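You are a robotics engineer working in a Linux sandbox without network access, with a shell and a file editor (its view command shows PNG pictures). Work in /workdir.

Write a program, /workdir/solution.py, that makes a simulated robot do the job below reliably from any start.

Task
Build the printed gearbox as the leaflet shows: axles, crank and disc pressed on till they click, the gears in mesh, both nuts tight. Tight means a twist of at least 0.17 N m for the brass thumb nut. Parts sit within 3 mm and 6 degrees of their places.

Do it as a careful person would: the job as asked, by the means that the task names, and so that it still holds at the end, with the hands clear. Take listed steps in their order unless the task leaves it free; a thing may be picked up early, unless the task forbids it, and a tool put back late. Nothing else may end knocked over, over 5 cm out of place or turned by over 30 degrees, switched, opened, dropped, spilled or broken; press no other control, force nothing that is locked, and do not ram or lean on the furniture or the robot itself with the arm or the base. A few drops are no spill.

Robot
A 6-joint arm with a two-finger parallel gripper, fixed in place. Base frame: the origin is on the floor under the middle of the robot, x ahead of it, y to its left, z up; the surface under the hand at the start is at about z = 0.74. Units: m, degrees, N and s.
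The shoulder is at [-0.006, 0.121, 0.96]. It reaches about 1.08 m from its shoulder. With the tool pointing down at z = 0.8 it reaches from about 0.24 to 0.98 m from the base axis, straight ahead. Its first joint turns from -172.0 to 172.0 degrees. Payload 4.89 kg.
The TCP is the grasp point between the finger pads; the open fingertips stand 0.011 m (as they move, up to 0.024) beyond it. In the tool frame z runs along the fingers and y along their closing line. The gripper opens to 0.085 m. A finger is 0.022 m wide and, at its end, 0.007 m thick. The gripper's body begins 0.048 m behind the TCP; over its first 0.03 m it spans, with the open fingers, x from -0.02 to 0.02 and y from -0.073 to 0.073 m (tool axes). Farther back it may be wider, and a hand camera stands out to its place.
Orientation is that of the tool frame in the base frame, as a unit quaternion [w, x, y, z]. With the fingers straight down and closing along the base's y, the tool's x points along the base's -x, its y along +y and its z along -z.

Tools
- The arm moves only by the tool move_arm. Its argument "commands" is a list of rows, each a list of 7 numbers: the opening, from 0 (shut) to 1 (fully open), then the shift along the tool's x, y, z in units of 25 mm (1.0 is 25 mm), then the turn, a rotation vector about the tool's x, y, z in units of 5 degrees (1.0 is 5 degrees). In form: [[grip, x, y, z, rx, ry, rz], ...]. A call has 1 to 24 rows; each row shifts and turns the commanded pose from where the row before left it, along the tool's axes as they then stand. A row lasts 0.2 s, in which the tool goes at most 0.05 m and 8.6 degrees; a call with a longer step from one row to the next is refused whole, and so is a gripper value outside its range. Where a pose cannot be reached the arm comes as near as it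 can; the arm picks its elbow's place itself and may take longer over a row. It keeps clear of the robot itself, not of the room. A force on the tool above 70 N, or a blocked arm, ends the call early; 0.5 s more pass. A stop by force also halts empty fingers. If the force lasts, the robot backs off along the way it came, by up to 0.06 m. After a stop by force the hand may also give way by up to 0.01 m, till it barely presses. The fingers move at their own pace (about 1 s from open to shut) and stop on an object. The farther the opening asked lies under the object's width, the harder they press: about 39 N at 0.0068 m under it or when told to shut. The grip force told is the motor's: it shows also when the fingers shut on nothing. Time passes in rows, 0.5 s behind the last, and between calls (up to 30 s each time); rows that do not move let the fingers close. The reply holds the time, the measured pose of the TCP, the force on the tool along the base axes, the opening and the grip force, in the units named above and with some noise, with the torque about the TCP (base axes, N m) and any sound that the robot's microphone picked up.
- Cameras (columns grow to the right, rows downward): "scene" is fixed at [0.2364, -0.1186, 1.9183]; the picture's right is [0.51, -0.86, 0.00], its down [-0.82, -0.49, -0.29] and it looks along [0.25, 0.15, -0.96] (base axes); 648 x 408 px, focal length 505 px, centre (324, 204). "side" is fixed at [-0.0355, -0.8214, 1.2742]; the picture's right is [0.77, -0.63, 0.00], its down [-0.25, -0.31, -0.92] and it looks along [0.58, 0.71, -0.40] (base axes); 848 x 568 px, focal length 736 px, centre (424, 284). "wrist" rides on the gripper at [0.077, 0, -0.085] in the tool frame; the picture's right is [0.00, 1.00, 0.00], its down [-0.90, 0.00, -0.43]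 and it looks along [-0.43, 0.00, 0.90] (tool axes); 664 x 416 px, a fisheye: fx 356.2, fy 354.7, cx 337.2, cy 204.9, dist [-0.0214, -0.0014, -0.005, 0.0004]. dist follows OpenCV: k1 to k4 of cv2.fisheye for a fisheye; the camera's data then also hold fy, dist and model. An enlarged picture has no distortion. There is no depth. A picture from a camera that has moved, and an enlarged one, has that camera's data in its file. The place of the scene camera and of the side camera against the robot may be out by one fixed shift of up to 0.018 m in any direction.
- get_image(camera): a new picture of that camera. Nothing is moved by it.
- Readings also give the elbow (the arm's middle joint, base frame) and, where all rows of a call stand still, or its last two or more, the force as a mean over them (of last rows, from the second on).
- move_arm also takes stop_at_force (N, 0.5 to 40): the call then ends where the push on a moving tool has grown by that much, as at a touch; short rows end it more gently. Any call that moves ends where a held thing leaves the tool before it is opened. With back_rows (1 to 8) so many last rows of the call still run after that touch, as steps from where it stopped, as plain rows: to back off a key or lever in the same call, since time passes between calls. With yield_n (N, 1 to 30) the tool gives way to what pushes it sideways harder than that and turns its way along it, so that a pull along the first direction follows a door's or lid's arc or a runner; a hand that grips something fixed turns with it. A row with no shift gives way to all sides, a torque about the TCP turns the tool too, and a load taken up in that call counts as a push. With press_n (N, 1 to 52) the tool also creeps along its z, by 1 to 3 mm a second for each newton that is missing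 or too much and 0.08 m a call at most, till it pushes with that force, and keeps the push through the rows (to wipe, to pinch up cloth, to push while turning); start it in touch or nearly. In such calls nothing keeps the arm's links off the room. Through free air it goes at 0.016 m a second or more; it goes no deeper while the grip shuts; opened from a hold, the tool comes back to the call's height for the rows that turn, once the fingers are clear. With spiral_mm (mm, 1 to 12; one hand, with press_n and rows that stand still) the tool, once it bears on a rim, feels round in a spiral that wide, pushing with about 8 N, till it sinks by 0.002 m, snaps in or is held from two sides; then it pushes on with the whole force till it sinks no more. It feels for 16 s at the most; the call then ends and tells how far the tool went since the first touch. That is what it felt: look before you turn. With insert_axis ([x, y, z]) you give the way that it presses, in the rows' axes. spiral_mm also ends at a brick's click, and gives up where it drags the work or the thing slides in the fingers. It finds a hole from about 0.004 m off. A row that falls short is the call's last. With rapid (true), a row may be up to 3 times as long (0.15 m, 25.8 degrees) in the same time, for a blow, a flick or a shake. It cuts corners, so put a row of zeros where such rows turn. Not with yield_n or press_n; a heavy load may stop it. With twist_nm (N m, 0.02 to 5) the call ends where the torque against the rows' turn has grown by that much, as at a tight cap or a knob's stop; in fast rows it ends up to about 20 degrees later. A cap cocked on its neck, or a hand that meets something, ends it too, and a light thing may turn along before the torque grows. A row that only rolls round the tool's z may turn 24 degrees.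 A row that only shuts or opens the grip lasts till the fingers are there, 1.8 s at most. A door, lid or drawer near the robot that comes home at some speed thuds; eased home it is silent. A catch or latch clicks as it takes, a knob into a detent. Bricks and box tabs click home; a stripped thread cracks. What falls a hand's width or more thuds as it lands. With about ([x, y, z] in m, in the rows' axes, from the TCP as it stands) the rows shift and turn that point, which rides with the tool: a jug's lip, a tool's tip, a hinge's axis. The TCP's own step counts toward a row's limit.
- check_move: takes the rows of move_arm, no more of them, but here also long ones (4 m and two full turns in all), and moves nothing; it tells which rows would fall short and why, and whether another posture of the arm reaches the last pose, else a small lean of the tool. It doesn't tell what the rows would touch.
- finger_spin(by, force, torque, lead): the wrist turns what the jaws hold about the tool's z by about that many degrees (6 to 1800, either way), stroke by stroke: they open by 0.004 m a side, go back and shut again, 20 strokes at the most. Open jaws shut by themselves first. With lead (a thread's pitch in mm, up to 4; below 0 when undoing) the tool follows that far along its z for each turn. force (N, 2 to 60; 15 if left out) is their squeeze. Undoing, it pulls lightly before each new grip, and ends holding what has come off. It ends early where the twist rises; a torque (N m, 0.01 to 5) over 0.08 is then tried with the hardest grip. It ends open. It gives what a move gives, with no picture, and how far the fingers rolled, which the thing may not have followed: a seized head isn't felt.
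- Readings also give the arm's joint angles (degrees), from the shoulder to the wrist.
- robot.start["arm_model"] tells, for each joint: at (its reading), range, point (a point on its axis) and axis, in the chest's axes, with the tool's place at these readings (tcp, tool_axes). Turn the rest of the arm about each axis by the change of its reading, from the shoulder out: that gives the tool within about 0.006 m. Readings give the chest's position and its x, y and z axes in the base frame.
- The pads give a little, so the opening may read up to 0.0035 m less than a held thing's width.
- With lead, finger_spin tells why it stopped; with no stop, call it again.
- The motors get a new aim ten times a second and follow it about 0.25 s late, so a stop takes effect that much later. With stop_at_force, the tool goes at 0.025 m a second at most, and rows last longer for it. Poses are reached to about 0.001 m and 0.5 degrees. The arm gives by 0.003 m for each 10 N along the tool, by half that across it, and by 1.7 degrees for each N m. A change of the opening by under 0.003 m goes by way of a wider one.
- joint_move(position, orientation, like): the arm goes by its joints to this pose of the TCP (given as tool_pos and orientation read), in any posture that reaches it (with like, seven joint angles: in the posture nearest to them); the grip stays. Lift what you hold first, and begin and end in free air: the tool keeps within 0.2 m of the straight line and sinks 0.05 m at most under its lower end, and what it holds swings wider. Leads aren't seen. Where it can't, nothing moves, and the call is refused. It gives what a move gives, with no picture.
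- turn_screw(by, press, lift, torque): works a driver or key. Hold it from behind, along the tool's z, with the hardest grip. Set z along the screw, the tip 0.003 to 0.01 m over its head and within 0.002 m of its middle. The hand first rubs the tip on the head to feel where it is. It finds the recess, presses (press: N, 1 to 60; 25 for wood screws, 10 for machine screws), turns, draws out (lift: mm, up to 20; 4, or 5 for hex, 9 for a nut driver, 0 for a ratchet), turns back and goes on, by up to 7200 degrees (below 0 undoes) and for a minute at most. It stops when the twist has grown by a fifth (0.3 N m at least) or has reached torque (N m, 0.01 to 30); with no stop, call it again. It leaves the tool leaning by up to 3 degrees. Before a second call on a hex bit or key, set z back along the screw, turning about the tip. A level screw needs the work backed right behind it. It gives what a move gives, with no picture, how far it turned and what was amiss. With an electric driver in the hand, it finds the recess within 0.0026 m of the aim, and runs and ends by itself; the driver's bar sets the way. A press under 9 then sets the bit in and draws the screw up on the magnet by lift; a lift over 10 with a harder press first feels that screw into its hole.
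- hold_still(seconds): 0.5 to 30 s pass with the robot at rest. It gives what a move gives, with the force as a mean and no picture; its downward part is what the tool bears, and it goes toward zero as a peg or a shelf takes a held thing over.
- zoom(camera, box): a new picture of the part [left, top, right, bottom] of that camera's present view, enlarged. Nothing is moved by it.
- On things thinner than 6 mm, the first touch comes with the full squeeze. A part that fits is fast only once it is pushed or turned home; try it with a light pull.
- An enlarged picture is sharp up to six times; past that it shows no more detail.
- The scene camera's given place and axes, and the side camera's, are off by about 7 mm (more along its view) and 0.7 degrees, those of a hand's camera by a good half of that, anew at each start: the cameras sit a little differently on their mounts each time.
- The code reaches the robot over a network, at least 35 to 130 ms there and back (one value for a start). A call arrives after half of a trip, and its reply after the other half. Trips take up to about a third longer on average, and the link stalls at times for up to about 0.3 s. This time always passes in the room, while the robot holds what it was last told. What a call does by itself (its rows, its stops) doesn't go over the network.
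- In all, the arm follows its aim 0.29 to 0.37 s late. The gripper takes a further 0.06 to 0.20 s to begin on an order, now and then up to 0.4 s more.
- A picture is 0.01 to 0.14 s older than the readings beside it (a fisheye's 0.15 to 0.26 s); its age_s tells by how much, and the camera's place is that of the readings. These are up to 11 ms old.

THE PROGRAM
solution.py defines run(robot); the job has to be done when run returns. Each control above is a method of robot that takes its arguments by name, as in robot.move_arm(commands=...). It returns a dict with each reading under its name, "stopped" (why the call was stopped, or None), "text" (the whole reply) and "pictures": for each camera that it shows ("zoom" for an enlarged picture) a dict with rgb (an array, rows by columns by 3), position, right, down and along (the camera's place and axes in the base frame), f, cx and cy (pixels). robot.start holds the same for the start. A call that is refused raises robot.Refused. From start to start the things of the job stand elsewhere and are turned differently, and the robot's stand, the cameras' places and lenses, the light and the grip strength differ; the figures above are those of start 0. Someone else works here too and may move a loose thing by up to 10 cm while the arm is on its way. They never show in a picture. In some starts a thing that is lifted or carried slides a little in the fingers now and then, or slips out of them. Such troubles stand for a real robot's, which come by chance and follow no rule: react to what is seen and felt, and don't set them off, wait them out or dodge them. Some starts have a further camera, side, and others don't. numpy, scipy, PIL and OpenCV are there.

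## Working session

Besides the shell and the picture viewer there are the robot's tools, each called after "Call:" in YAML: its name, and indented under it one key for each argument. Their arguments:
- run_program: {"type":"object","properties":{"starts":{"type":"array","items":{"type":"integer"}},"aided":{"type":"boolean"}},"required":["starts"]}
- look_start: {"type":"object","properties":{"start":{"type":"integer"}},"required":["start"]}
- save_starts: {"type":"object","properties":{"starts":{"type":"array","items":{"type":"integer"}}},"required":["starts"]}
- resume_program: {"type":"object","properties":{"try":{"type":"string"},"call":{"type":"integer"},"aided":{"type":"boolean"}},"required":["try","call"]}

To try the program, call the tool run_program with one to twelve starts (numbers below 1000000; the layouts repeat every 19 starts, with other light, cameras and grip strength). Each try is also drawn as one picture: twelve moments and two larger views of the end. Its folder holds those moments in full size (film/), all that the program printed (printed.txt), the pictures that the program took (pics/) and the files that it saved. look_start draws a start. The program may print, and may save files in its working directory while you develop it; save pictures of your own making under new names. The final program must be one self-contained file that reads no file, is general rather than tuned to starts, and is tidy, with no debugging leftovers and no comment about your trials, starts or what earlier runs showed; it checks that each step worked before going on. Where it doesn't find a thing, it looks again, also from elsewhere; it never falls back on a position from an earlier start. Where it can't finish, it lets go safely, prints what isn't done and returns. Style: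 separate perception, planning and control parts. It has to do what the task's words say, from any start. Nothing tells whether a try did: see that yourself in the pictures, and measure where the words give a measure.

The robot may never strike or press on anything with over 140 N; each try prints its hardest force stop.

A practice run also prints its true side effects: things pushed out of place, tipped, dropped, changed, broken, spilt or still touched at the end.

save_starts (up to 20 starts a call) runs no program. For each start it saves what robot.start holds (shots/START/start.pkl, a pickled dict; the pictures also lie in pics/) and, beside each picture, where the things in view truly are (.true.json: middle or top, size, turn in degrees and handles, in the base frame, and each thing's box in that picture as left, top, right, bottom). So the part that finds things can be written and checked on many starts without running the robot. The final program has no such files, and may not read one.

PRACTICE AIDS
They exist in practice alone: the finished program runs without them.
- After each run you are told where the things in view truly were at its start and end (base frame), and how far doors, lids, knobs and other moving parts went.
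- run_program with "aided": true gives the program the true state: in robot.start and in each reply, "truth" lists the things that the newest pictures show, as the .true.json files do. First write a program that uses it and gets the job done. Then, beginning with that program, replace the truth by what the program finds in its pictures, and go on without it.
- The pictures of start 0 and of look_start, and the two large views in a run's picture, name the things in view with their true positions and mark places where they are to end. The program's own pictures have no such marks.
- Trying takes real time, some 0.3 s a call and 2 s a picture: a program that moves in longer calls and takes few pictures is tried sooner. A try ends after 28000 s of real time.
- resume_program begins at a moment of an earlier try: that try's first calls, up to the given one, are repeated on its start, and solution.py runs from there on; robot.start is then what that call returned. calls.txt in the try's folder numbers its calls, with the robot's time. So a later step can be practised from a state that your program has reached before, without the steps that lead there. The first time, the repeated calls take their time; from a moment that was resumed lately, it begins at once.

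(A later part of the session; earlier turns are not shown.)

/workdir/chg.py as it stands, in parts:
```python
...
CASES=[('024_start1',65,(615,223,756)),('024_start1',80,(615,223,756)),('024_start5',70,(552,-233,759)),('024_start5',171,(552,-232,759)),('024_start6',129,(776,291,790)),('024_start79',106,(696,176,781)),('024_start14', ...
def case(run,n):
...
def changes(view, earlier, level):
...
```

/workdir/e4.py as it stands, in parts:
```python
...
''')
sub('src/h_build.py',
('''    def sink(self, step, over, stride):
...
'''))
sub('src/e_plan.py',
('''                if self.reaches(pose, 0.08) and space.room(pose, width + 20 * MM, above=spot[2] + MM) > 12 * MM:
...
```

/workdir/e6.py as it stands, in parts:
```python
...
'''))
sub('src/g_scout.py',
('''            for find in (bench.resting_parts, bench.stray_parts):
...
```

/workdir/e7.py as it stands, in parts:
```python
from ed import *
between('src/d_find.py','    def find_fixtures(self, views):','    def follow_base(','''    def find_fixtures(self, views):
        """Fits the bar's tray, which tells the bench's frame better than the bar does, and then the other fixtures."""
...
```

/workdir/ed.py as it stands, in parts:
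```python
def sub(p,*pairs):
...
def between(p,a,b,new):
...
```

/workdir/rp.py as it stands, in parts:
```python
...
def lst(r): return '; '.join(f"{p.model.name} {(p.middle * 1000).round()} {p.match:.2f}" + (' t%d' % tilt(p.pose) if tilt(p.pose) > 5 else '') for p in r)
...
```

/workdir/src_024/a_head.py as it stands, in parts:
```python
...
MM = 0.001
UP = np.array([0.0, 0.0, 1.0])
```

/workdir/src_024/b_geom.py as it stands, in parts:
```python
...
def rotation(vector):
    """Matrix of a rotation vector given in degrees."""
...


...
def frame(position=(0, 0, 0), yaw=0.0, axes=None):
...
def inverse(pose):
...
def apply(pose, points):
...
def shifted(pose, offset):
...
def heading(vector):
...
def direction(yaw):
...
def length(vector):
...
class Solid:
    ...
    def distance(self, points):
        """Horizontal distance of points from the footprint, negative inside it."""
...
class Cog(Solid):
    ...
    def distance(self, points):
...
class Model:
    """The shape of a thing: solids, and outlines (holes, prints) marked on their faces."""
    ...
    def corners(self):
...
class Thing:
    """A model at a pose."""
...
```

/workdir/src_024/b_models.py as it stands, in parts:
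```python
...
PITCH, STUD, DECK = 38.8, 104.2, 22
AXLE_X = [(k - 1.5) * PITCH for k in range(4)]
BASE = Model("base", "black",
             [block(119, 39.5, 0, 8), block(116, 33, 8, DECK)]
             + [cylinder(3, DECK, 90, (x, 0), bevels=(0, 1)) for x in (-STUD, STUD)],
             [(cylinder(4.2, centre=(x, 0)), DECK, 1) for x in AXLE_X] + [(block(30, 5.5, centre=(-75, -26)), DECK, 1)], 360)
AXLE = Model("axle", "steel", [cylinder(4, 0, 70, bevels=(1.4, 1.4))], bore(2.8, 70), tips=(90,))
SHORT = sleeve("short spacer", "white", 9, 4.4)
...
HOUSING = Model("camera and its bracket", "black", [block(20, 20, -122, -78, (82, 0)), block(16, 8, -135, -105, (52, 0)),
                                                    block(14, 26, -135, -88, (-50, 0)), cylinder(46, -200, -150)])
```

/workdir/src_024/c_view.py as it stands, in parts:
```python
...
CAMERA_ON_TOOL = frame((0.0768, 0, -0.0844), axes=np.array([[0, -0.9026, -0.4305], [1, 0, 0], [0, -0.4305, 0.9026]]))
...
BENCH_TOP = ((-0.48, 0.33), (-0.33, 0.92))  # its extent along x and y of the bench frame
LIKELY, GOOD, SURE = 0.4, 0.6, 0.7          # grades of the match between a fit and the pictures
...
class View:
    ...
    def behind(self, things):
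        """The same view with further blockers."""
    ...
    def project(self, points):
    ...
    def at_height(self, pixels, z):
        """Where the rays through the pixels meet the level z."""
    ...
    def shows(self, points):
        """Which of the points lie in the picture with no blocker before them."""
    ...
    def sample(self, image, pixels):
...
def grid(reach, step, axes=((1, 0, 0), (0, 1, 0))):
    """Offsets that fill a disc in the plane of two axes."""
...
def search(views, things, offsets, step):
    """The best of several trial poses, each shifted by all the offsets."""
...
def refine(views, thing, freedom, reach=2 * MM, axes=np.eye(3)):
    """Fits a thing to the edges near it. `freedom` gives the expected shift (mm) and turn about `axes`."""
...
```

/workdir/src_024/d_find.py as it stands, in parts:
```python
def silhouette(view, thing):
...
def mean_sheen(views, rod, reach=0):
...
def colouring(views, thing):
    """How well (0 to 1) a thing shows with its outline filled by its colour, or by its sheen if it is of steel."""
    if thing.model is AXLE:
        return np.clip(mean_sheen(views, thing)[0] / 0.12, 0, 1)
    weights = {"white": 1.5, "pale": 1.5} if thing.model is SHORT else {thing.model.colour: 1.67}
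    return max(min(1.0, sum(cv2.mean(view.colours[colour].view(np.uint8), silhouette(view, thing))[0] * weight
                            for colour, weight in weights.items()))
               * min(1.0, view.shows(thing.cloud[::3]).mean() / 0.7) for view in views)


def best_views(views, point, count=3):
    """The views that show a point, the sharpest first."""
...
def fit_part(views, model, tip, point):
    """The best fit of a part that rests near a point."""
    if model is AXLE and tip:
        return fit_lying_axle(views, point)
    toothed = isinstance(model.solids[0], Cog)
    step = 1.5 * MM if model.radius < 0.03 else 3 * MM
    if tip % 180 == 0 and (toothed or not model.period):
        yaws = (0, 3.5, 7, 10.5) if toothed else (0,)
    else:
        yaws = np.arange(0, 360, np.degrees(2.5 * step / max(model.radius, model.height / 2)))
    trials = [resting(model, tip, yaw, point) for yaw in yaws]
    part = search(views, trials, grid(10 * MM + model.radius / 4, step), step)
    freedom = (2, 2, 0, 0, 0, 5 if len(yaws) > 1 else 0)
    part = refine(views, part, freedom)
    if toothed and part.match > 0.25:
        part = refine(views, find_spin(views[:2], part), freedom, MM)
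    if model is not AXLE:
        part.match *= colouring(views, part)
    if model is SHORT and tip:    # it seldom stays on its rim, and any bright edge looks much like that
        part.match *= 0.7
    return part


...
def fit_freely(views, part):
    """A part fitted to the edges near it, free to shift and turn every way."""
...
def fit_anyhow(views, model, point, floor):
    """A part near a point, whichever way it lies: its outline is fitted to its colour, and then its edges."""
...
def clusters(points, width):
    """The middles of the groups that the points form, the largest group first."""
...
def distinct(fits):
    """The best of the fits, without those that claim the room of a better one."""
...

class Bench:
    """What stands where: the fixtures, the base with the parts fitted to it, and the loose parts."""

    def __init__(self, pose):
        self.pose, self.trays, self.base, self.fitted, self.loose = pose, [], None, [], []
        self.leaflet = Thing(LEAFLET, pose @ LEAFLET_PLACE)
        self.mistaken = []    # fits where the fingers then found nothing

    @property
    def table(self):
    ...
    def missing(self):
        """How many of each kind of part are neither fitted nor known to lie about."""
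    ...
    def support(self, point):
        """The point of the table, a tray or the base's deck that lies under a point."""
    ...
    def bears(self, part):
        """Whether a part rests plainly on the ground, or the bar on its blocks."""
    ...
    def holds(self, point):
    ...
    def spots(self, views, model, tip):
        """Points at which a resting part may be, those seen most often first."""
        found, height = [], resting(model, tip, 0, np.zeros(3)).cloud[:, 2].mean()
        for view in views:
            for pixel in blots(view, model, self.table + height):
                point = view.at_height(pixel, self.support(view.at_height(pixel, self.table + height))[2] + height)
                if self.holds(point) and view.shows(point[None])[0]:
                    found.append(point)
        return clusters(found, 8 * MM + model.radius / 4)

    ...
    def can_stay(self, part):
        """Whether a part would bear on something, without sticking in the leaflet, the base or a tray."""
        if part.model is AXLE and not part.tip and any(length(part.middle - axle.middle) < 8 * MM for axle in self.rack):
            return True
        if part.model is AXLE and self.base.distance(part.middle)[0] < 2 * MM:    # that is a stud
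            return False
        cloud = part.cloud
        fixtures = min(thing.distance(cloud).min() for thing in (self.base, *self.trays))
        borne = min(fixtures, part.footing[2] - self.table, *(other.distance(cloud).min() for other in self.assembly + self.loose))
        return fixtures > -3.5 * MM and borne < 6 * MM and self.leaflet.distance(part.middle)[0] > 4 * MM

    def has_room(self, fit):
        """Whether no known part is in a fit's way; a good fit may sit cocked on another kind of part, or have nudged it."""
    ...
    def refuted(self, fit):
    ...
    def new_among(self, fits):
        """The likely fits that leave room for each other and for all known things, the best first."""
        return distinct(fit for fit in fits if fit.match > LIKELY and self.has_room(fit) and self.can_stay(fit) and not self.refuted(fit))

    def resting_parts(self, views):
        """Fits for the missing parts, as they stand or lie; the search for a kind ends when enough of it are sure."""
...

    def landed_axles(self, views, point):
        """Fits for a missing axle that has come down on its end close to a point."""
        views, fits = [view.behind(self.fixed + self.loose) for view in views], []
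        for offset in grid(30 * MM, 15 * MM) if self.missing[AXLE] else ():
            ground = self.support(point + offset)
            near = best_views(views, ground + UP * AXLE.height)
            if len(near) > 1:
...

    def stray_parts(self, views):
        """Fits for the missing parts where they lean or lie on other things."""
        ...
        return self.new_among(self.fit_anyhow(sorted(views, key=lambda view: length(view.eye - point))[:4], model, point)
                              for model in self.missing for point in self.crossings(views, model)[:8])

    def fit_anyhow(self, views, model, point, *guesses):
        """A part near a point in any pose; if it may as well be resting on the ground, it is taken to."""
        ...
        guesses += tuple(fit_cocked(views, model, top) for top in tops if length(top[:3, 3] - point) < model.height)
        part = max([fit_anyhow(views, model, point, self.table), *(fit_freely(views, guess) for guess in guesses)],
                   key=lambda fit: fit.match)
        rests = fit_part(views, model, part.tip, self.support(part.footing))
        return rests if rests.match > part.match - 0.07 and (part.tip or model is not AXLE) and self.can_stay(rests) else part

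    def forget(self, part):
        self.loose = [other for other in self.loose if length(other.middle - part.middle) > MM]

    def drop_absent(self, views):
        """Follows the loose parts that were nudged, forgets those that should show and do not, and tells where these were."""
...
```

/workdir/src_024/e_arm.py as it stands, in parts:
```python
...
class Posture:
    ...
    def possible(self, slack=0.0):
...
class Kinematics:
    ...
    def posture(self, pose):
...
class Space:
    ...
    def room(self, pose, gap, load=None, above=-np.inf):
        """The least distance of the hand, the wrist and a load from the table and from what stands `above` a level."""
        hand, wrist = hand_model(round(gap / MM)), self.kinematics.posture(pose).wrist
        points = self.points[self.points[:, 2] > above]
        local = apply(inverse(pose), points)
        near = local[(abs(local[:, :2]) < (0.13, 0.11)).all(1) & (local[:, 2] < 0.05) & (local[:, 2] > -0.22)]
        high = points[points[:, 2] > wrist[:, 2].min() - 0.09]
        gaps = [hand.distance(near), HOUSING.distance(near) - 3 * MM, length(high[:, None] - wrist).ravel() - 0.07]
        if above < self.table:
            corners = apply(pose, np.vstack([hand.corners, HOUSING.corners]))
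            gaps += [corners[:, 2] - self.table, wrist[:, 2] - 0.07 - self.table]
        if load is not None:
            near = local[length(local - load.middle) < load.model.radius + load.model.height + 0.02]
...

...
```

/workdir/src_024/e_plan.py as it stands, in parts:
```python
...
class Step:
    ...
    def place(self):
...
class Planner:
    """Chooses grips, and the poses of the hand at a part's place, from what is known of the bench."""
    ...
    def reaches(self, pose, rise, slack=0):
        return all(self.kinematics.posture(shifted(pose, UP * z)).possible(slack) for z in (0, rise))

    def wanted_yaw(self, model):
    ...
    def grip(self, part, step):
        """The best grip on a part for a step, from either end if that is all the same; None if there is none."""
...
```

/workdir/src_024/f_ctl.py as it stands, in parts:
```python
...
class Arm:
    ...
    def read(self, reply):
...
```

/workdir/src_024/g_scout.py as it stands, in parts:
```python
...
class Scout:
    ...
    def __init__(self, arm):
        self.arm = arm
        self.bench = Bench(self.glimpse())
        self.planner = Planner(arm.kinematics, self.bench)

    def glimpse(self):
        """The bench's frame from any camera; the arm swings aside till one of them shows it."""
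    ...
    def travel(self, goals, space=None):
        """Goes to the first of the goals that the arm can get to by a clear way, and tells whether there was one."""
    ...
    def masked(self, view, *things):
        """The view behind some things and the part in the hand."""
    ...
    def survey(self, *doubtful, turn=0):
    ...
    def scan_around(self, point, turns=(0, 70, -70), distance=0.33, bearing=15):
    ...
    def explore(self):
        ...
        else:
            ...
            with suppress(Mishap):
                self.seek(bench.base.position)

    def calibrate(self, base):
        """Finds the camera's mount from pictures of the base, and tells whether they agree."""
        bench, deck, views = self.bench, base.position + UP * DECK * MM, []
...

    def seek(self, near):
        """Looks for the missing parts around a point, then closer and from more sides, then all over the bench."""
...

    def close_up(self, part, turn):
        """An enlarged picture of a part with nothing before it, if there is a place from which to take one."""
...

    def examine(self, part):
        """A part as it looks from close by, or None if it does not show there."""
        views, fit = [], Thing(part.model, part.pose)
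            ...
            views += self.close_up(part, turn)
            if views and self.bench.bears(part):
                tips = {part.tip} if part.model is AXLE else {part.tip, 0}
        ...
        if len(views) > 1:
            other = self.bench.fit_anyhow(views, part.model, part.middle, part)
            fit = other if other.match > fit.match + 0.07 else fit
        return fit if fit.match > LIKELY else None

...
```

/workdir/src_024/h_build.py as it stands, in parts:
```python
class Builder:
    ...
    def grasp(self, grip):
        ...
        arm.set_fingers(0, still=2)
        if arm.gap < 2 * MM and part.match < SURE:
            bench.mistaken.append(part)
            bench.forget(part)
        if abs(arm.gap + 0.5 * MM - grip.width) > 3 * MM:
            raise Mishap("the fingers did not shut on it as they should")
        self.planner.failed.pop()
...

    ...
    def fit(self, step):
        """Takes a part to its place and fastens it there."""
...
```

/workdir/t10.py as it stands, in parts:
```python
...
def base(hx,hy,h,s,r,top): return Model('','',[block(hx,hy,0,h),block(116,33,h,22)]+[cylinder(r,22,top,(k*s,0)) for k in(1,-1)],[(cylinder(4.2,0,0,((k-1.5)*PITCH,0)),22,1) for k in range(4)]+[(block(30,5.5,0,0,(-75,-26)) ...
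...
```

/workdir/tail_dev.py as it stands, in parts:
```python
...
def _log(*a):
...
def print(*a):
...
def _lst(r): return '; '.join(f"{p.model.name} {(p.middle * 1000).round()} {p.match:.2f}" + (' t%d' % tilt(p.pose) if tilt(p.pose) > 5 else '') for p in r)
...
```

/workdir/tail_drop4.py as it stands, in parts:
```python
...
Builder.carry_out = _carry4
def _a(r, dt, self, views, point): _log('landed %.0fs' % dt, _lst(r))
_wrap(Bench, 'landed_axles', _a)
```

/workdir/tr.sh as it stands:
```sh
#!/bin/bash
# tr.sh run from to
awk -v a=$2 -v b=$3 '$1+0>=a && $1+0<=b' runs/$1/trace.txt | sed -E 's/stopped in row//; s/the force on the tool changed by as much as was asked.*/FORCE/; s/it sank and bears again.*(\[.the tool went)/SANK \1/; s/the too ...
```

```bash
cd /workdir
python - <<'EOF'
from ed import *
# --- wrist clearance
sub('src/e_arm.py',
("""        points = self.points[self.points[:, 2] > above]
        local = apply(inverse(pose), points)
""","""        local = apply(inverse(pose), self.points[self.points[:, 2] > above])
"""),
("        high = points[points[:, 2] > wrist[:, 2].min() - 0.09]","        high = self.points[self.points[:, 2] > wrist[:, 2].min() - 0.09]"),
('''"""The least distance of the hand, the wrist and a load from the table and from what stands `above` a level."""''',
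 '''"""The least distance of the hand, the wrist and a load from the things; hand and load heed only what is `above` a level."""'''),
("""            corners = apply(pose, np.vstack([hand.corners, HOUSING.corners]))
            gaps += [corners[:, 2] - self.table, wrist[:, 2] - 0.07 - self.table]
""","""            corners = apply(pose, np.vstack([hand.corners, HOUSING.corners]))
            gaps += [corners[:, 2] - self.table, wrist[:, 2] - 0.07 - self.table]
"""))
sub('src/e_plan.py',
("""        return all(self.kinematics.posture(shifted(pose, UP * z)).possible(slack) for z in (0, rise))
""","""        \"\"\"Whether the arm gets to a pose and to so far above it, with the wrist well clear of the table.\"\"\"
        low, high = (self.kinematics.posture(shifted(pose, UP * z)) for z in (0, rise))
        return low.possible(slack) and high.possible(slack) and low.wrist[:, 2].min() > self.bench.table + (96 - 2 * slack) * MM
"""))
# --- stud guard
sub('src/h_build.py',
("        if arm.gap < 2 * MM and part.match < SURE:\n","        too_thin = arm.gap < max(grip.width - 3.5 * MM, 0.82 * grip.width)\n        if too_thin and part.match < SURE:\n"),
("        if abs(arm.gap + 0.5 * MM - grip.width) > 3 * MM:\n","        if too_thin or arm.gap > grip.width + 2.5 * MM:\n"))
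EOF
python - <<'EOF'
import glob,re,collections
C=collections.defaultdict(list)
for f in sorted(glob.glob('/workdir/runs/02[0-4]_*/trace.txt')+glob.glob('/workdir/runs/01[6789]_*/trace.txt')):
    L=open(f).read().split('\n'); w=None
    for i,l in enumerate(L):
        m=re.search(r' grip .* w (\S+) o',l)
        if m: w=float(m.group(1))
        if 'send<grasp' in l:
            m=re.search(r'gap (\S+) (\S+)',L[i+1])
            if m and float(m.group(2))>10: C[w].append(round(float(m.group(1))*1000,1))
for w in sorted(C): v=sorted(C[w]); print(w,len(v),v[:12],v[-4:])
EOF
```

```text
0.008 279 [0.0, 0.0, 0.0, 0.0, 0.0, 0.0, 0.1, 0.1, 0.2, 0.2, 0.2, 0.2] [8.2, 8.2, 8.2, 8.3]
0.012 15 [11.7, 11.7, 11.8, 11.8, 11.8, 11.8, 11.8, 11.9, 11.9, 11.9, 12.0, 12.1] [12.1, 12.1, 12.2, 12.2]
0.018 456 [0.0, 0.1, 16.9, 16.9, 17.0, 17.0, 17.0, 17.0, 17.0, 17.0, 17.0, 17.0] [18.3, 18.4, 18.5, 18.5]
0.025 124 [5.5, 23.5, 23.8, 23.8, 23.9, 23.9, 24.0, 24.0, 24.0, 24.0, 24.0, 24.1] [25.0, 25.0, 25.1, 25.1]
0.026 79 [26.2, 26.3, 26.3, 26.3, 26.3, 26.3, 26.4, 26.4, 26.4, 26.5, 26.5, 26.5] [27.1, 27.1, 27.2, 27.4]
0.027 85 [26.8, 26.9, 27.0, 27.0, 27.0, 27.0, 27.1, 27.1, 27.1, 27.1, 27.1, 27.1] [28.2, 28.2, 28.3, 28.4]
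0.03 51 [29.7, 29.7, 29.8, 29.8, 29.8, 29.9, 29.9, 29.9, 29.9, 29.9, 29.9, 29.9] [30.2, 30.2, 30.3, 30.6]
0.052 52 [50.4, 50.6, 50.7, 50.7, 50.8, 50.8, 50.8, 50.8, 50.8, 50.9, 50.9, 50.9] [52.1, 52.1, 52.2, 52.3]
0.056 6 [55.4, 55.4, 55.6, 55.7, 55.8, 55.9] [55.6, 55.7, 55.8, 55.9]
```

```bash
cd /workdir && python - <<'EOF'
from ed import *
sub('src/h_build.py',
("        too_thin = arm.gap < max(grip.width - 3.5 * MM, 0.82 * grip.width)\n        if too_thin and part.match < SURE:\n",
 "        empty = arm.gap < 6.5 * MM    # a stud is thinner than that, and every part is thicker\n        if empty and part.match < SURE:\n"),
("        if too_thin or arm.gap > grip.width + 2.5 * MM:\n","        if empty or abs(arm.gap + 0.5 * MM - grip.width) > 3 * MM:\n"))

# --- perception
sub('src/d_find.py',
("""    \"\"\"How well (0 to 1) a thing shows with its outline filled by its colour, or by its sheen if it is of steel.\"\"\"
    if thing.model is AXLE:
        return np.clip(mean_sheen(views, thing)[0] / 0.12, 0, 1)
""","""    \"\"\"How well (0 to 1) a thing's colour fills its outline; an axle has none, but a sheen when it lies.\"\"\"
    if thing.model is AXLE:
        return np.clip(mean_sheen(views, thing)[0] / 0.12, 0, 1) if thing.tip else 1.0
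"""),
("""    if model is not AXLE:
        part.match *= colouring(views, part)
    if model is SHORT""","""    part.match *= colouring(views, part)
    if model is SHORT"""),
("""class Bench:
""",'''def axle_through(foot, point):
    """An axle that rises from a foot towards a point."""
    way = point - foot
    tip = np.degrees(np.arctan2(length(way[:2]), way[2]))
    return Thing(AXLE, frame(foot, axes=rotation(UP * heading(way)) @ rotation((0, tip, 0))))


class Changes:
    """What has changed since earlier pictures from the same places, other than where the views' blockers show."""

    def __init__(self, pairs, level):
        self.views = [view for view, _ in pairs]
        self.maps = [np.pad(self.compare(view, earlier, level), 1, constant_values=np.nan) for view, earlier in pairs]

    @staticmethod
    def compare(view, earlier, level):
        """How much (0 to 1) the brightness of each pixel has changed while its colour has not; NaN where that is hidden."""
        pixels, brush = np.stack(np.meshgrid(*map(np.arange, view.size)), -1), np.ones((3, 3), np.uint8)
        was, now = earlier.sample(earlier.features, earlier.project(view.at_height(pixels, level))), view.features
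        drift = cv2.medianBlur(np.clip((now - was)[..., 0] * 200 + 128, 0, 255).astype(np.uint8), 31).astype(np.float32)
        levelled = now[..., 0] - (drift - 128) / 200
        change = np.maximum(levelled - cv2.dilate(was[..., 0], brush), cv2.erode(was[..., 0], brush) - levelled)
        change = cv2.GaussianBlur(np.clip(change / 0.15, 0, 1) * (length((now - was)[..., 1:]) < 0.25), (0, 0), 1.2)
        hidden = cv2.dilate(sum(silhouette(view, thing) for thing in view.blockers + earlier.blockers), brush, iterations=3)
        return np.where(hidden, np.nan, change)

    def at(self, points):
        """How plainly (0 to 1) something has changed at each point; it takes two views to say so."""
        seen = []
        for view, change in zip(self.views, self.maps):
            column, row = np.moveaxis((view.project(points).round().astype(int) + 1).clip(0, view.size + 1), -1, 0)
            seen.append(np.where(length(points - view.eye) < 0.62, change[row, column], np.nan))
        ranked = np.sort(np.nan_to_num(seen), axis=0)
        return np.sqrt(ranked[-2] * ranked.sum(0) / np.maximum(np.isfinite(seen).sum(0), 1))

    def along(self, axles):
        """How much more has changed along each axle than around it and beyond its ends."""
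        inside = np.linspace(2, 68, 14)[:, None] * UP * MM
        around = [inside[1::2] + direction(yaw) * 12 * MM for yaw in range(0, 360, 90)] + [UP * z * MM for z in (-9, -6, 76, 79)] * 3
        probes = np.vstack([inside, *around])
        change = self.at(np.array([apply(axle.pose, probes) for axle in axles]))
        return change[:, :len(inside)].mean(1) - change[:, len(inside):].mean(1)

    def best_axle(self, feet, point):
        """The axle that accounts best for the change about a point, rising from near one of the feet."""
        trials, chance = [axle_through(foot, point) for foot in feet], np.random.default_rng(0)
        for width in (3 * MM, 2 * MM, MM):
            best = trials[self.along(trials).argmax()]
            foot, top = best.position, apply(best.pose, UP * AXLE.height)
            trials = [best] + [axle_through(foot + low * [1, 1, 0], top + high) for low, high in chance.normal(0, width, (150, 2, 3))]
        merits = self.along(trials)
        return Thing(AXLE, trials[merits.argmax()].pose, merits.max())


class Bench:
'''))
between('src/d_find.py',"    def landed_axles(","    def stray_parts(",'''    def changes(self, pairs):
        """What has changed from the second view of each pair to the first, the known things aside."""
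        studs = Thing(Model("studs", "steel", BASE.solids[2:]), self.base.pose)
        known = [self.leaflet, studs, *self.rack, *self.assembly, *self.loose]
        return Changes([(view.behind(known), earlier) for view, earlier in pairs], self.table + 0.015)

    def fallen_axles(self, views, changes):
        """Rough fits for axles that have newly come to lie, lean or stand somewhere: a list of rivals for each place."""
        runs = [np.arange(low, high, 5 * MM) for low, high in BENCH_TOP] + [np.arange(4, 70, 6) * MM]
        points = apply(self.pose, np.stack(np.meshgrid(*runs), -1).reshape(-1, 3))
        change, rough, fits, places = changes.at(points), [], [], []
        for point in clusters(points[change > max(0.3, np.sort(change)[-1500])], 10 * MM)[:40]:
            feet = [self.support(point + offset) + UP * 3 * MM for offset in grid(66 * MM, 5 * MM)]
            feet = [foot for foot in feet if length(foot - point) < AXLE.height and foot[2] < point[2] + 4 * MM]
            rough += [changes.best_axle(feet, point)] if feet else []
        for axle in sorted(rough, key=lambda fit: -fit.match)[:24]:
            near = best_views([view.behind(self.fixed) for view in views], axle.middle, 4)
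            for reach in (3 * MM, 1.5 * MM):
                axle = refine(near, axle, (2, 2, 2, 6, 6, 6), reach)
            fits.append(Thing(AXLE, axle.pose, np.sqrt(max(0.0, changes.along([axle])[0]) * axle.match)))
        fits = sorted((fit for fit in fits if fit.match > 0.3 and self.can_stay(fit)), key=lambda fit: -fit.match)
        while fits:
            places.append([fit for fit in fits if length(fit.middle - fits[0].middle) < 0.03])
            fits = [fit for fit in fits if fit not in places[-1]]
        return places

''')
sub('src/d_find.py',
("""                              for model in self.missing for point""","""                              for model in self.missing if model is not AXLE for point"""),
("""        part = max([fit_anyhow(views, model, point, self.table), *(fit_freely(views, guess) for guess in guesses)],
                   key=lambda fit: fit.match)
""","""        fits = [fit_freely(views, guess) for guess in guesses]
        part = max(fits if model is AXLE else [fit_anyhow(views, model, point, self.table), *fits], key=lambda fit: fit.match)
"""),
("""        if part.model is AXLE and not part.tip and any(length(part.middle - axle.middle) < 8 * MM for axle in self.rack):
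            return True
""","""        holes = [apply(axle.pose, UP * 15 * MM) for axle in self.rack] + [apply(self.base.pose, (x * MM, 0, DECK * MM)) for x in AXLE_X]
        if part.model is AXLE and not part.tip and part.distance(holes).min() < 3 * MM:
            return True
"""),
("""        return distinct(fit for fit in fits if fit.match > LIKELY and self.has_room(fit) and self.can_stay(fit) and not self.refuted(fit))
""","""        return distinct(fit for fit in fits
                        if fit.match > LIKELY and self.has_room(fit) and self.can_stay(fit) and not self.refuted(fit))
"""))
EOF
cat > t110.py <<'EOF'
from chg import *
for run,n,c in CASES:
    c = c or (747,37,755)
    first,vs,B=case(run,n); t=time.time()
    pairs = [(v, min(first, key=lambda f: length(f.eye - v.eye))) for v in vs]
    ch=B.changes([(v,f) for v,f in pairs if length(f.eye-v.eye)<.12]); pl=B.fallen_axles(vs,ch)
    print(run,n,c,'%.0fs'%(time.time()-t),''.join('\n    %d %s'%(len(p),lst(p[:3])) for p in pl[:4]))
EOF
python t110.py; grep -n "anyhow" runs/024_start{1,5,6,14,79,11,17,78}/trace.txt | cut -c1-130
```

```text
024_start1 65 (615, 223, 756) 6s 
    16 axle [613. 237. 768.] 0.47 t33; axle [613. 221. 755.] 0.47 t67; axle [613. 237. 768.] 0.47 t32
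    1 axle [611. 223. 737.] 0.47 t100
    1 axle [606. 218. 790.] 0.40 t45
024_start1 80 (615, 223, 756) 7s 
    3 axle [615. 221. 757.] 0.45 t69; axle [615. 221. 757.] 0.45 t69; axle [611. 203. 762.] 0.35 t47
    1 axle [608. 179. 799.] 0.41 t17
    2 axle [499. 155. 768.] 0.40 t84; axle [485. 164. 783.] 0.33 t57
    1 axle [535. 147. 796.] 0.39 t17
024_start5 70 (552, -233, 759) 6s 
    15 axle [ 552. -233.  756.] 0.62 t63; axle [ 552. -233.  756.] 0.62 t63; axle [ 552. -233.  756.] 0.61 t63
    1 axle [474. -16. 776.] 0.41 t7
024_start5 171 (552, -232, 759) 7s 
    12 axle [ 553. -231.  755.] 0.59 t65; axle [ 551. -234.  754.] 0.58 t56; axle [ 551. -234.  754.] 0.58 t56
024_start6 129 (776, 291, 790) 8s 
    2 axle [776. 291. 791.] 0.61 t23; axle [766. 278. 798.] 0.51 t6
    3 axle [369. 460. 752.] 0.41 t88; axle [373. 461. 767.] 0.39 t48; axle [379. 451. 752.] 0.31 t88
    1 axle [ 581. -161.  774.] 0.39
    1 axle [751.  69. 747.] 0.33 t77
024_start79 106 (696, 176, 781) 8s 
    2 axle [696. 175. 779.] 0.65; axle [696. 175. 779.] 0.65
    2 axle [569.  78. 775.] 0.49 t10; axle [576.  70. 757.] 0.40 t89
    4 axle [ 608. -130.  777.] 0.46 t21; axle [ 613. -131.  773.] 0.46 t18; axle [ 618. -133.  770.] 0.41 t49
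    1 axle [ 478. -597.  745.] 0.42 t79
024_start14 104 (747, 37, 755) 7s 
    16 axle [746.  37. 755.] 0.57 t69; axle [746.  37. 755.] 0.57 t69; axle [746.  37. 755.] 0.56 t69
    1 axle [730. -14. 789.] 0.30 t50
runs/024_start1/trace.txt:233:  346.4  anyhow 5s axle [542.  149.  768.1] yaw -194.9 tilt 88.4 m 0.34
runs/024_start1/trace.txt:252:  431.7  anyhow 3s axle [692.6 105.7 760.6] yaw 75.7 tilt 90.2 m 0.17
runs/024_start1/trace.txt:287:  540.5  anyhow 4s axle [481.3 228.9 745.6] yaw -36.0 tilt 75.5 m 0.55
runs/024_start1/trace.txt:298:  556.4  anyhow 6s axle [463.6 166.5 756.8] yaw -23.1 tilt 79.3 m 0.40
runs/024_start1/trace.txt:335:  663.9  anyhow 8s axle [582.  164.1 750.5] yaw -204.8 tilt 16.2 m 0.00
runs/024_start1/trace.txt:343:  683.4  anyhow 6s axle [618.1 123.8 745.8] yaw -196.3 tilt 87.7 m 0.46
runs/024_start1/trace.txt:377:  790.1  anyhow 4s axle [459.3 165.5 762.6] yaw 73.9 tilt 95.1 m 0.58
runs/024_start1/trace.txt:385:  805.9  anyhow 4s axle [483.1 231.4 742.8] yaw 76.3 tilt 81.0 m 0.61
runs/024_start1/trace.txt:455:  908.6  anyhow 4s axle [459.6 165.5 760.9] yaw 75.6 tilt 90.0 m 0.59
runs/024_start1/trace.txt:463:  924.4  anyhow 4s axle [459.5 165.3 761.9] yaw 73.9 tilt 95.7 m 0.54
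runs/024_start1/trace.txt:493: 1022.4  anyhow 4s axle [460.5 170.3 760.8] yaw 75.6 tilt 90.0 m 0.60
runs/024_start1/trace.txt:501: 1037.8  anyhow 3s axle [460.4 170.2 760.9] yaw 75.6 tilt 89.6 m 0.52
runs/024_start1/trace.txt:522: 1092.6  anyhow 2s axle [380.8 208.9 743.4] yaw 23.4 tilt 90.0 m 0.00
runs/024_start1/trace.txt:545: 1150.7  anyhow 4s axle [467.6 164.5 765.4] yaw 75.9 tilt 90.0 m 0.43
runs/024_start1/trace.txt:556: 1167.2  anyhow 4s axle [467.1 165.7 765.4] yaw 74.7 tilt 90.0 m 0.45
runs/024_start1/trace.txt:589: 1234.8  anyhow 4s axle [490.7 194.  761. ] yaw -0.0 tilt 1.0 m 0.38
runs/024_start1/trace.txt:600: 1250.3  anyhow 4s axle [491.1 194.5 761. ] yaw -0.0 tilt 1.4 m 0.33
runs/024_start1/trace.txt:653: 1324.3  anyhow 2s axle [705.7 266.5 745.5] yaw -143.0 tilt 94.3 m 0.60
runs/024_start1/trace.txt:662: 1342.1  anyhow 2s axle [706.9 196.3 745.4] yaw -89.1 tilt 90.2 m 0.59
runs/024_start5/trace.txt:175:  264.5  anyhow 6s axle [ 480.9 -283.6  764.9] yaw -213.7 tilt 90.0 m 0.40
runs/024_start5/trace.txt:183:  282.3  anyhow 4s axle [ 481.2 -284.6  766.7] yaw -213.7 tilt 89.9 m 0.41
runs/024_start5/trace.txt:204:  319.0  anyhow 4s axle [ 481.3 -284.5  767. ] yaw -213.7 tilt 90.1 m 0.42
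runs/024_start5/trace.txt:235:  382.0  anyhow 6s axle [ 479.8 -284.5  764.9] yaw -214.8 tilt 90.0 m 0.40
runs/024_start5/trace.txt:292:  555.3  anyhow 7s axle [ 492.4 -247.3  751.7] yaw -123.9 tilt 8.0 m 0.32
runs/024_start5/trace.txt:330:  663.7  anyhow 4s axle [ 455.7 -230.5  761.9] yaw 0.0 tilt 1.9 m 0.00
runs/024_start5/trace.txt:338:  679.1  anyhow 3s axle [ 618.7 -373.8  733.4] yaw -131.2 tilt 33.9 m 0.33
runs/024_start5/trace.txt:370:  773.0  anyhow 7s axle [ 480.  -284.6  764.9] yaw -215.3 tilt 90.0 m 0.35
runs/024_start5/trace.txt:381:  791.8  anyhow 6s axle [ 493.  -247.9  750.7] yaw -153.6 tilt 8.1 m 0.30
runs/024_start5/trace.txt:389:  809.7  anyhow 4s axle [ 461.2 -190.6  750.7] yaw 52.9 tilt 81.2 m 0.61
runs/024_start5/trace.txt:448:  898.8  anyhow 2s axle [1149.1  -61.8  742.9] yaw -218.1 tilt 90.0 m 0.18
runs/024_start5/trace.txt:472:  969.3  anyhow 2s axle [1119.4  -34.3  742.9] yaw -225.1 tilt 90.0 m 0.42
runs/024_start5/trace.txt:574: 1104.3  anyhow 2s axle [1124.3  -38.9  742.9] yaw -225.0 tilt 90.0 m 0.49
runs/024_start5/trace.txt:667: 1342.6  anyhow 4s axle [ 612.6 -377.5  745.7] yaw 25.8 tilt 83.7 m 0.30
runs/024_start5/trace.txt:699: 1435.4  anyhow 6s axle [ 493.6 -285.4  760.8] yaw -216.5 tilt 86.8 m 0.35
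runs/024_start6/trace.txt:278:  415.9  anyhow 6s axle [664.9 207.6 765.5] yaw 22.3 tilt 90.0 m 0.42
runs/024_start6/trace.txt:286:  434.2  anyhow 6s axle [655.3 201.5 758.7] yaw 21.6 tilt 87.9 m 0.51
runs/024_start6/trace.txt:493:  762.4  anyhow 2s axle [757.6 341.2 743.6] yaw -246.8 tilt 89.9 m 0.73
runs/024_start6/trace.txt:515:  817.5  anyhow 6s axle [655.5 201.3 758.3] yaw -158.6 tilt 87.6 m 0.54
runs/024_start6/trace.txt:523:  835.8  anyhow 4s axle [657.7 195.1 754.9] yaw -69.1 tilt 91.1 m 0.71
runs/024_start6/trace.txt:542:  923.6  anyhow 4s axle [631.1 260.4 752.5] yaw -73.2 tilt 87.1 m 0.72
runs/024_start6/trace.txt:580: 1030.6  anyhow 6s axle [690.1 239.9 762.7] yaw 0.0 tilt 2.3 m 0.00
runs/024_start6/trace.txt:591: 1048.5  anyhow 4s axle [643.4 220.6 761.9] yaw -8.5 tilt 3.7 m 0.19
runs/024_start6/trace.txt:628: 1146.9  anyhow 6s axle [655.1 201.1 753.4] yaw 56.8 tilt 78.7 m 0.43
runs/024_start6/trace.txt:639: 1165.0  anyhow 4s axle [644.9 222.2 763.5] yaw -184.2 tilt 3.3 m 0.16
runs/024_start6/trace.txt:650: 1180.6  anyhow 6s axle [695.7 244.8 757.7] yaw -0.3 tilt 24.1 m 0.02
runs/024_start6/trace.txt:683: 1280.0  anyhow 6s axle [698.6 249.4 761.7] yaw -157.7 tilt 5.6 m 0.01
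runs/024_start6/trace.txt:694: 1297.5  anyhow 4s axle [702.  252.2 742.8] yaw -93.5 tilt 28.0 m 0.00
runs/024_start6/trace.txt:704: 1334.1  anyhow 2s axle [757.7 341.1 743.2] yaw -246.9 tilt 90.4 m 0.70
runs/024_start14/trace.txt:381:  569.5  anyhow 6s axle [660.3 132.7 761.3] yaw -269.6 tilt 89.7 m 0.42
runs/024_start14/trace.txt:407:  679.6  anyhow 6s axle [655.8 135.  772.7] yaw 85.4 tilt 102.8 m 0.27
runs/024_start14/trace.txt:447:  766.7  anyhow 9s axle [685.6  78.2 759. ] yaw 0.0 tilt 4.9 m 0.03
runs/024_start14/trace.txt:457:  810.9  anyhow 4s axle [779.   33.1 742.9] yaw -16.1 tilt 69.5 m 0.82
runs/024_start14/trace.txt:466:  829.3  anyhow 4s axle [779.1  33.3 742.8] yaw -16.1 tilt 69.5 m 0.82
runs/024_start79/trace.txt:420:  639.3  anyhow 7s axle [575.7  46.4 765. ] yaw -269.7 tilt 90.0 m 0.21
runs/024_start11/trace.txt:279:  442.6  anyhow 2s axle [637.8  56.4 741.6] yaw -56.2 tilt 69.3 m 0.82
runs/024_start11/trace.txt:287:  459.0  anyhow 2s axle [637.7  55.9 741.6] yaw -40.9 tilt 72.3 m 0.78
runs/024_start11/trace.txt:380:  605.1  anyhow 3s axle [ 594.1 -138.9  742.6] yaw -17.3 tilt 82.7 m 0.69
runs/024_start11/trace.txt:389:  623.5  anyhow 3s axle [ 594.2 -139.2  743. ] yaw -18.7 tilt 82.7 m 0.70
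runs/024_start11/trace.txt:413:  670.3  anyhow 3s axle [ 594.3 -139.3  742.4] yaw -14.2 tilt 82.4 m 0.69
runs/024_start11/trace.txt:439:  721.7  anyhow 2s axle [ 594.3 -138.9  742.5] yaw -12.0 tilt 82.5 m 0.68
runs/024_start11/trace.txt:561:  912.8  anyhow 4s crank [611.3 113.6 745.4] yaw -15.2 tilt 28.6 m 0.79
runs/024_start17/trace.txt:291:  416.6  anyhow 2s axle [775.3 115.  741.3] yaw -87.0 tilt 89.7 m 0.64
runs/024_start17/trace.txt:300:  434.5  anyhow 2s axle [769.2  45.3 741.7] yaw -94.7 tilt 89.6 m 0.64
```

```bash
cd /workdir && ./tr.sh 024_start6 690 800 170 | grep -v "send<" | cut -c1-220; ./tr.sh 024_start11 590 730 170 | grep -v "send<travel" | cut -c1-200 | grep -v "pic \|fit axle"
```

```text
 709.8 !! the axle at x = 19 mm: it did not click
 712.1 TRUTH [743. 373. 744.] t90 y23.0; [776. 291. 790.] t25 y-32.0; [734. 264. 783.] t180 y-143.0
 712.1 pic 104 on_pin
 712.1 base True base [753.1 271.8 738.7] yaw 22.3 tilt 0.0 m 0.79
 712.1 on pin axle [ 0.1 -0. -0.8] yaw 0.0 m 0.12
 724.4 pic 105 on_pin
 724.4 base True base [753. 272.3 738.7] yaw 22.3 tilt 0.0 m 0.79
 724.4 on pin axle [ 0.1 -0. -0.7] yaw 0.0 m 0.17
 732.1 pic 106 on_pin
 732.1 base True base [753.5 271.6 738.7] yaw 22.3 tilt 0.0 m 0.80
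 732.1 on pin axle [-0. 0. -0.9] yaw 0.0 m 0.04
 736.4 pic 107 scan<scan_around
 739.6 pic 108 scan<scan_around
 744.7 pic 109 scan<scan_around
 744.7 resting 2s axle [745. 374. 743.] 0.87 t90
 744.7 landed 1s 
 751.3 pic 110 close_up<examine
 751.3 fit axle [755.6 340.9 742.7] yaw -246.6 tilt 90.0 m 0.65
 755.5 pic 111 close_up<examine
 755.5 fit axle [758. 341.1 742.7] yaw -244.6 tilt 90.0 m 0.42
 762.4 pic 112 close_up<examine
 762.4 fit axle [755.4 341. 742.7] yaw -248.0 tilt 90.0 m 0.38
 762.4 fit axle [756.3 340.2 742.7] yaw -246.1 tilt 90.0 m 0.45
 762.4 anyhow 2s axle [757.6 341.2 743.6] yaw -246.8 tilt 89.9 m 0.73
 762.4 !! the axle at x = 19 mm: it is no longer where it was
 773.0 pic 113 scan<scan_around
 776.2 pic 114 scan<scan_around
 781.2 pic 115 scan<scan_around
 781.2 resting 23s axle [699. 218. 765.] 0.57 t90; axle [644. 220. 765.] 0.55 t90
 781.2 landed 1s 
 605.1 anyhow 3s axle [ 594.1 -138.9 742.6] yaw -17.3 tilt 82.7 m 0.69
 623.5 anyhow 3s axle [ 594.2 -139.2 743. ] yaw -18.7 tilt 82.7 m 0.70
 623.5 grip 10s pitch 24 yaw -20 held [-50.2 -0. 57. ] w 0.008 o 0.022 direct True cost 16.1
 638.3 send<set_fingers [ 561.5 -134.8 850. ] F [0.9, 0.2, -0.4] Mz -0.01 gap 0.0221 0.1 
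 644.6 send<grasp [ 532.8 -116.6 778.7] F [-0.4, -0.5, 1.1] Mz 0.03 gap 0.0221 0.0 5: FORCE
 644.6 !! the axle at x = 58 mm: the fingers met something
 647.0 send<rise [ 532.8 -117. 870.6] F [-0.1, -0.1, -0.3] Mz -0.02 gap 0.0223 0.0 
 648.5 send<rise [ 532.8 -116.9 870.5] F [0.2, -0.1, 0.5] Mz 0.01 gap 0.0223 0.1 
 650.5 send<set_fingers [ 533.3 -116.4 870.6] F [0.2, -0.5, 0.6] Mz -0.02 gap 0.0854 0.1 
 652.0 send<set_fingers [ 533.3 -116.4 870.7] F [0.5, -0.3, 0.1] Mz -0.02 gap 0.0854 0.0 
 670.3 anyhow 3s axle [ 594.3 -139.3 742.4] yaw -14.2 tilt 82.4 m 0.69
 670.3 grip 11s pitch 24 yaw -20 held [-50.1 -0. 56.9] w 0.008 o 0.015 direct True cost 21.0
 686.4 send<set_fingers [ 561.7 -135.3 852.5] F [1.1, -0.4, 0.6] Mz -0.02 gap 0.0151 0.1 
 694.3 send<grasp [ 533. -117.7 778.4] F [-0.3, -0.6, 1.4] Mz 0.0 gap 0.0151 0.1 5: FORCE
 694.3 !! the axle at x = 58 mm: the fingers met something
 696.7 send<rise [ 531.8 -116.8 871.7] F [0.0, -0.6, 0.8] Mz 0.01 gap 0.0151 0.1 
 698.2 send<rise [ 531.8 -116.8 871.6] F [-0.9, -0.1, -0.8] Mz 0.02 gap 0.0151 0.1 
 700.4 send<set_fingers [ 531.8 -116.8 871.6] F [-1.3, 0.0, -0.7] Mz 0.03 gap 0.0851 0.1 
 701.9 send<set_fingers [ 531.8 -116.8 871.6] F [0.2, 0.3, 0.8] Mz 0.03 gap 0.0851 0.1 
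 721.7 anyhow 2s axle [ 594.3 -138.9 742.5] yaw -12.0 tilt 82.5 m 0.68
 721.7 grip 11s pitch 16 yaw -19 held [-56.6 0. 48.9] w 0.008 o 0.022 direct True cost 24.9
```

```bash
cd /workdir && python - <<'EOF'
from ed import *
sub('src/d_find.py',
("""                if self.holds(point) and view.shows(point[None])[0]:
                    found.append(point)
""","""                like_an_edge = model is AXLE and self.base.distance(point)[0] < 6 * MM    # the base's edges shine like steel
                if self.holds(point) and view.shows(point[None])[0] and not like_an_edge:
                    found.append(point)
"""))
sub('src/g_scout.py',
("""        self.planner = Planner(arm.kinematics, self.bench)
""","""        self.planner = Planner(arm.kinematics, self.bench)
        self.first_views = []    # of the whole bench, before anything was moved
"""),
("""                self.seek(bench.base.position)

""","""                self.seek(bench.base.position)
        self.first_views = views

"""),
("""    def examine(self, part):
        \"\"\"A part as it looks from close by, or None if it does not show there.\"\"\"""","""    def examine(self, part, *rivals):
        \"\"\"A part as it looks from close by, or None if it does not show there; rivals are other guesses at its pose.\"\"\""""),
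("            if views and self.bench.bears(part):","            if views and self.bench.bears(part) and not rivals:"),
("part.middle, part)\n            fit = other","part.middle, part, *rivals)\n            fit = other"))
between('src/g_scout.py',"    def seek(self, near):","    def close_up(",'''    def seek_axles(self):
        """Bare steel hardly shows by itself, so the first pictures are taken again and compared."""
        bench, space = self.bench, self.planner.space()
        pairs = [(self.masked(self.arm.view()), first) for first in self.first_views
                 if self.travel([first.stated @ inverse(CAMERA_ON_TOOL)], space)]
        for rivals in bench.fallen_axles(pairs)[:4] if len(pairs) > 1 else ():
            if bench.missing[AXLE]:
                bench.enter(self.examine(*rivals))

    def seek(self, near):
        """Looks for the missing parts around a point, then closer and from more sides, then all over the bench."""
        bench, spot = self.bench, self.bench.support(near)
        if bench.missing[AXLE]:
            self.seek_axles()
        for look in (lambda: self.scan_around(spot), lambda: self.scan_around(spot, (-135, -45, 45, 135), 0.25, 35),
                     self.survey, lambda: self.survey(turn=60), lambda: self.survey(turn=-60)):
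            if not bench.missing:
                return
            views = look()
            bench.drop_absent(views)
            for find in (bench.resting_parts, bench.stray_parts):
                for fit in sorted(find(views), key=lambda fit: 0.3 * length(fit.middle - spot) - fit.match)[:4]:
                    if bench.missing[fit.model]:
                        bench.enter(self.examine(fit))

''')
between('src/d_find.py',"    def changes(self, pairs):","        runs = [np.arange(low, high, 5 * MM)",'''    def fallen_axles(self, pairs):
        """Rough fits for the axles that show in the first view of some pairs and not in the second: rivals for each place."""
        studs = Thing(Model("studs", "steel", BASE.solids[2:]), self.base.pose)
        known = [self.leaflet, studs, *self.rack, *self.assembly, *self.loose]
        changes = Changes([(view.behind(known), earlier) for view, earlier in pairs], self.table + 0.015)
''')
sub('src/d_find.py',("[view.behind(self.fixed) for view in views], axle.middle, 4)","[view.behind(self.fixed) for view, _ in pairs], axle.middle, 4)"),
("""    def forget(self, part):""",'''    def enter(self, fit):
        """Notes a loose part, if there is a fit and it can be right."""
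        self.loose += self.new_among([fit] if fit else [])

    def forget(self, part):'''))
sub('t110.py',("ch=B.changes([(v,f) for v,f in pairs if length(f.eye-v.eye)<.12]); pl=B.fallen_axles(vs,ch)","pl=B.fallen_axles([(v,f) for v,f in pairs if length(f.eye-v.eye)<.12])"))
sub('tail_drop4.py',("def _a(r, dt, self, views, point): _log('landed %.0fs' % dt, _lst(r))\n_wrap(Bench, 'landed_axles', _a)","def _a(r, dt, self, pairs): _log('fallen %.0fs' % dt, [round(length(a.eye - b.eye) * 1000, 1) for a, b in pairs], ' | '.join(f'{len(p)}x ' + _lst(p[:2]) for p in r[:5]))\n_wrap(Bench, 'fallen_axles', _a)"))
EOF
cat > t111.py <<'EOF'
from chg import *
for run,n,cl in (('024_start14',104,None),('024_start1',65,None),('024_start5',70,None),('024_start6',129,None),('024_start79',106,None)):
    first,vs,B=case(run,n)
    pairs = [(v, min(first, key=lambda f: length(f.eye - v.eye))) for v in vs]
    pl=B.fallen_axles([(v,f) for v,f in pairs if length(f.eye-v.eye)<.12]); g=pl[0]
    P=LOG(run)['pics']; near=[]
    for e in P[max(0,n-15):n+60]:
        if 'close_up' in e['tag']:
            v=mk2(e); p=v.project(g[0].middle)
            if (abs(p-v.size/2)<v.size*.3).all(): near.append(e['n'])
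    print(run,near)
    if len(near)>1:
        views=[mk2(P[k]).behind(B.fixed) for k in near[-3:]]; t=time.time()
        f=B.fit_anyhow(views,AXLE,g[0].middle,*g); print('   ',lst([f]),B.can_stay(f),'%.0fs'%(time.time()-t))
EOF
python t111.py
```

```text
024_start14 [116, 119, 120, 121, 122, 123, 124]
    axle [747.  37. 755.] 0.84 t69 True 4s
024_start1 []
024_start5 []
024_start6 []
024_start79 []
```

```bash
cd /workdir && cmp solution.py final_a.py && echo "solution = final_a" ; grep -n "seek_axles\|fallen_axles\|def enter\|first_views\|like_an_edge\|landed" src/*.py tail_*.py; awk 'length>135{print FILENAME": "FNR": "length}' src/*.py; cat cfg.py; python t110.py | cut -c1-150 | grep -A1 "^024"
```

```text
solution = final_a
src/d_find.py:392:                like_an_edge = model is AXLE and self.base.distance(point)[0] < 6 * MM    # the base's edges shine like steel
src/d_find.py:393:                if self.holds(point) and view.shows(point[None])[0] and not like_an_edge:
src/d_find.py:462:    def fallen_axles(self, pairs):
src/d_find.py:500:    def enter(self, fit):
src/g_scout.py:18:        self.first_views = []    # of the whole bench, before anything was moved
src/g_scout.py:85:        self.first_views = views
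src/g_scout.py:102:    def seek_axles(self):
src/g_scout.py:105:        pairs = [(self.masked(self.arm.view()), first) for first in self.first_views
src/g_scout.py:107:        for rivals in bench.fallen_axles(pairs)[:4] if len(pairs) > 1 else ():
src/g_scout.py:115:            self.seek_axles()
tail_drop4.py:61:_wrap(Bench, 'fallen_axles', _a)
src/d_find.py: 422: 136

CAP = 1500; SKIP_NUT = False
024_start1 65 (615, 223, 756) 7s 
    16 axle [613. 237. 768.] 0.47 t33; axle [613. 221. 755.] 0.47 t67; axle [613. 237. 768.] 0.47 t32
--
024_start1 80 (615, 223, 756) 8s 
    3 axle [615. 221. 757.] 0.45 t69; axle [615. 221. 757.] 0.45 t69; axle [611. 203. 762.] 0.35 t47
--
024_start5 70 (552, -233, 759) 6s 
    15 axle [ 552. -233.  756.] 0.62 t63; axle [ 552. -233.  756.] 0.62 t63; axle [ 552. -233.  756.] 0.61 t63
--
024_start5 171 (552, -232, 759) 7s 
    12 axle [ 553. -231.  755.] 0.59 t65; axle [ 551. -234.  754.] 0.58 t56; axle [ 551. -234.  754.] 0.58 t56
024_start6 129 (776, 291, 790) 9s 
    2 axle [776. 291. 791.] 0.61 t23; axle [766. 278. 798.] 0.51 t6
--
024_start79 106 (696, 176, 781) 11s 
    2 axle [696. 175. 779.] 0.65; axle [696. 175. 779.] 0.65
--
024_start14 104 (747, 37, 755) 8s 
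    16 axle [746.  37. 755.] 0.57 t69; axle [746.  37. 755.] 0.57 t69; axle [746.  37. 755.] 0.56 t69
```

```bash
cd /workdir && python - <<'EOF'
from ed import *
sub('src/d_find.py',
("""        holes = [apply(axle.pose, UP * 15 * MM) for axle in self.rack] + [apply(self.base.pose, (x * MM, 0, DECK * MM)) for x in AXLE_X]
""","""        holes = [apply(axle.pose, UP * 15 * MM) for axle in self.rack]
        holes += [apply(self.base.pose, (x * MM, 0, DECK * MM)) for x in AXLE_X]
"""))
EOF
echo 'CAP = 1300; SKIP_NUT = False' > cfg.py; python mk.py tail_dev.py cfg.py tail_drop4.py; python -m pyflakes solution.py 2>/dev/null | head
```

```text
2505 lines
```

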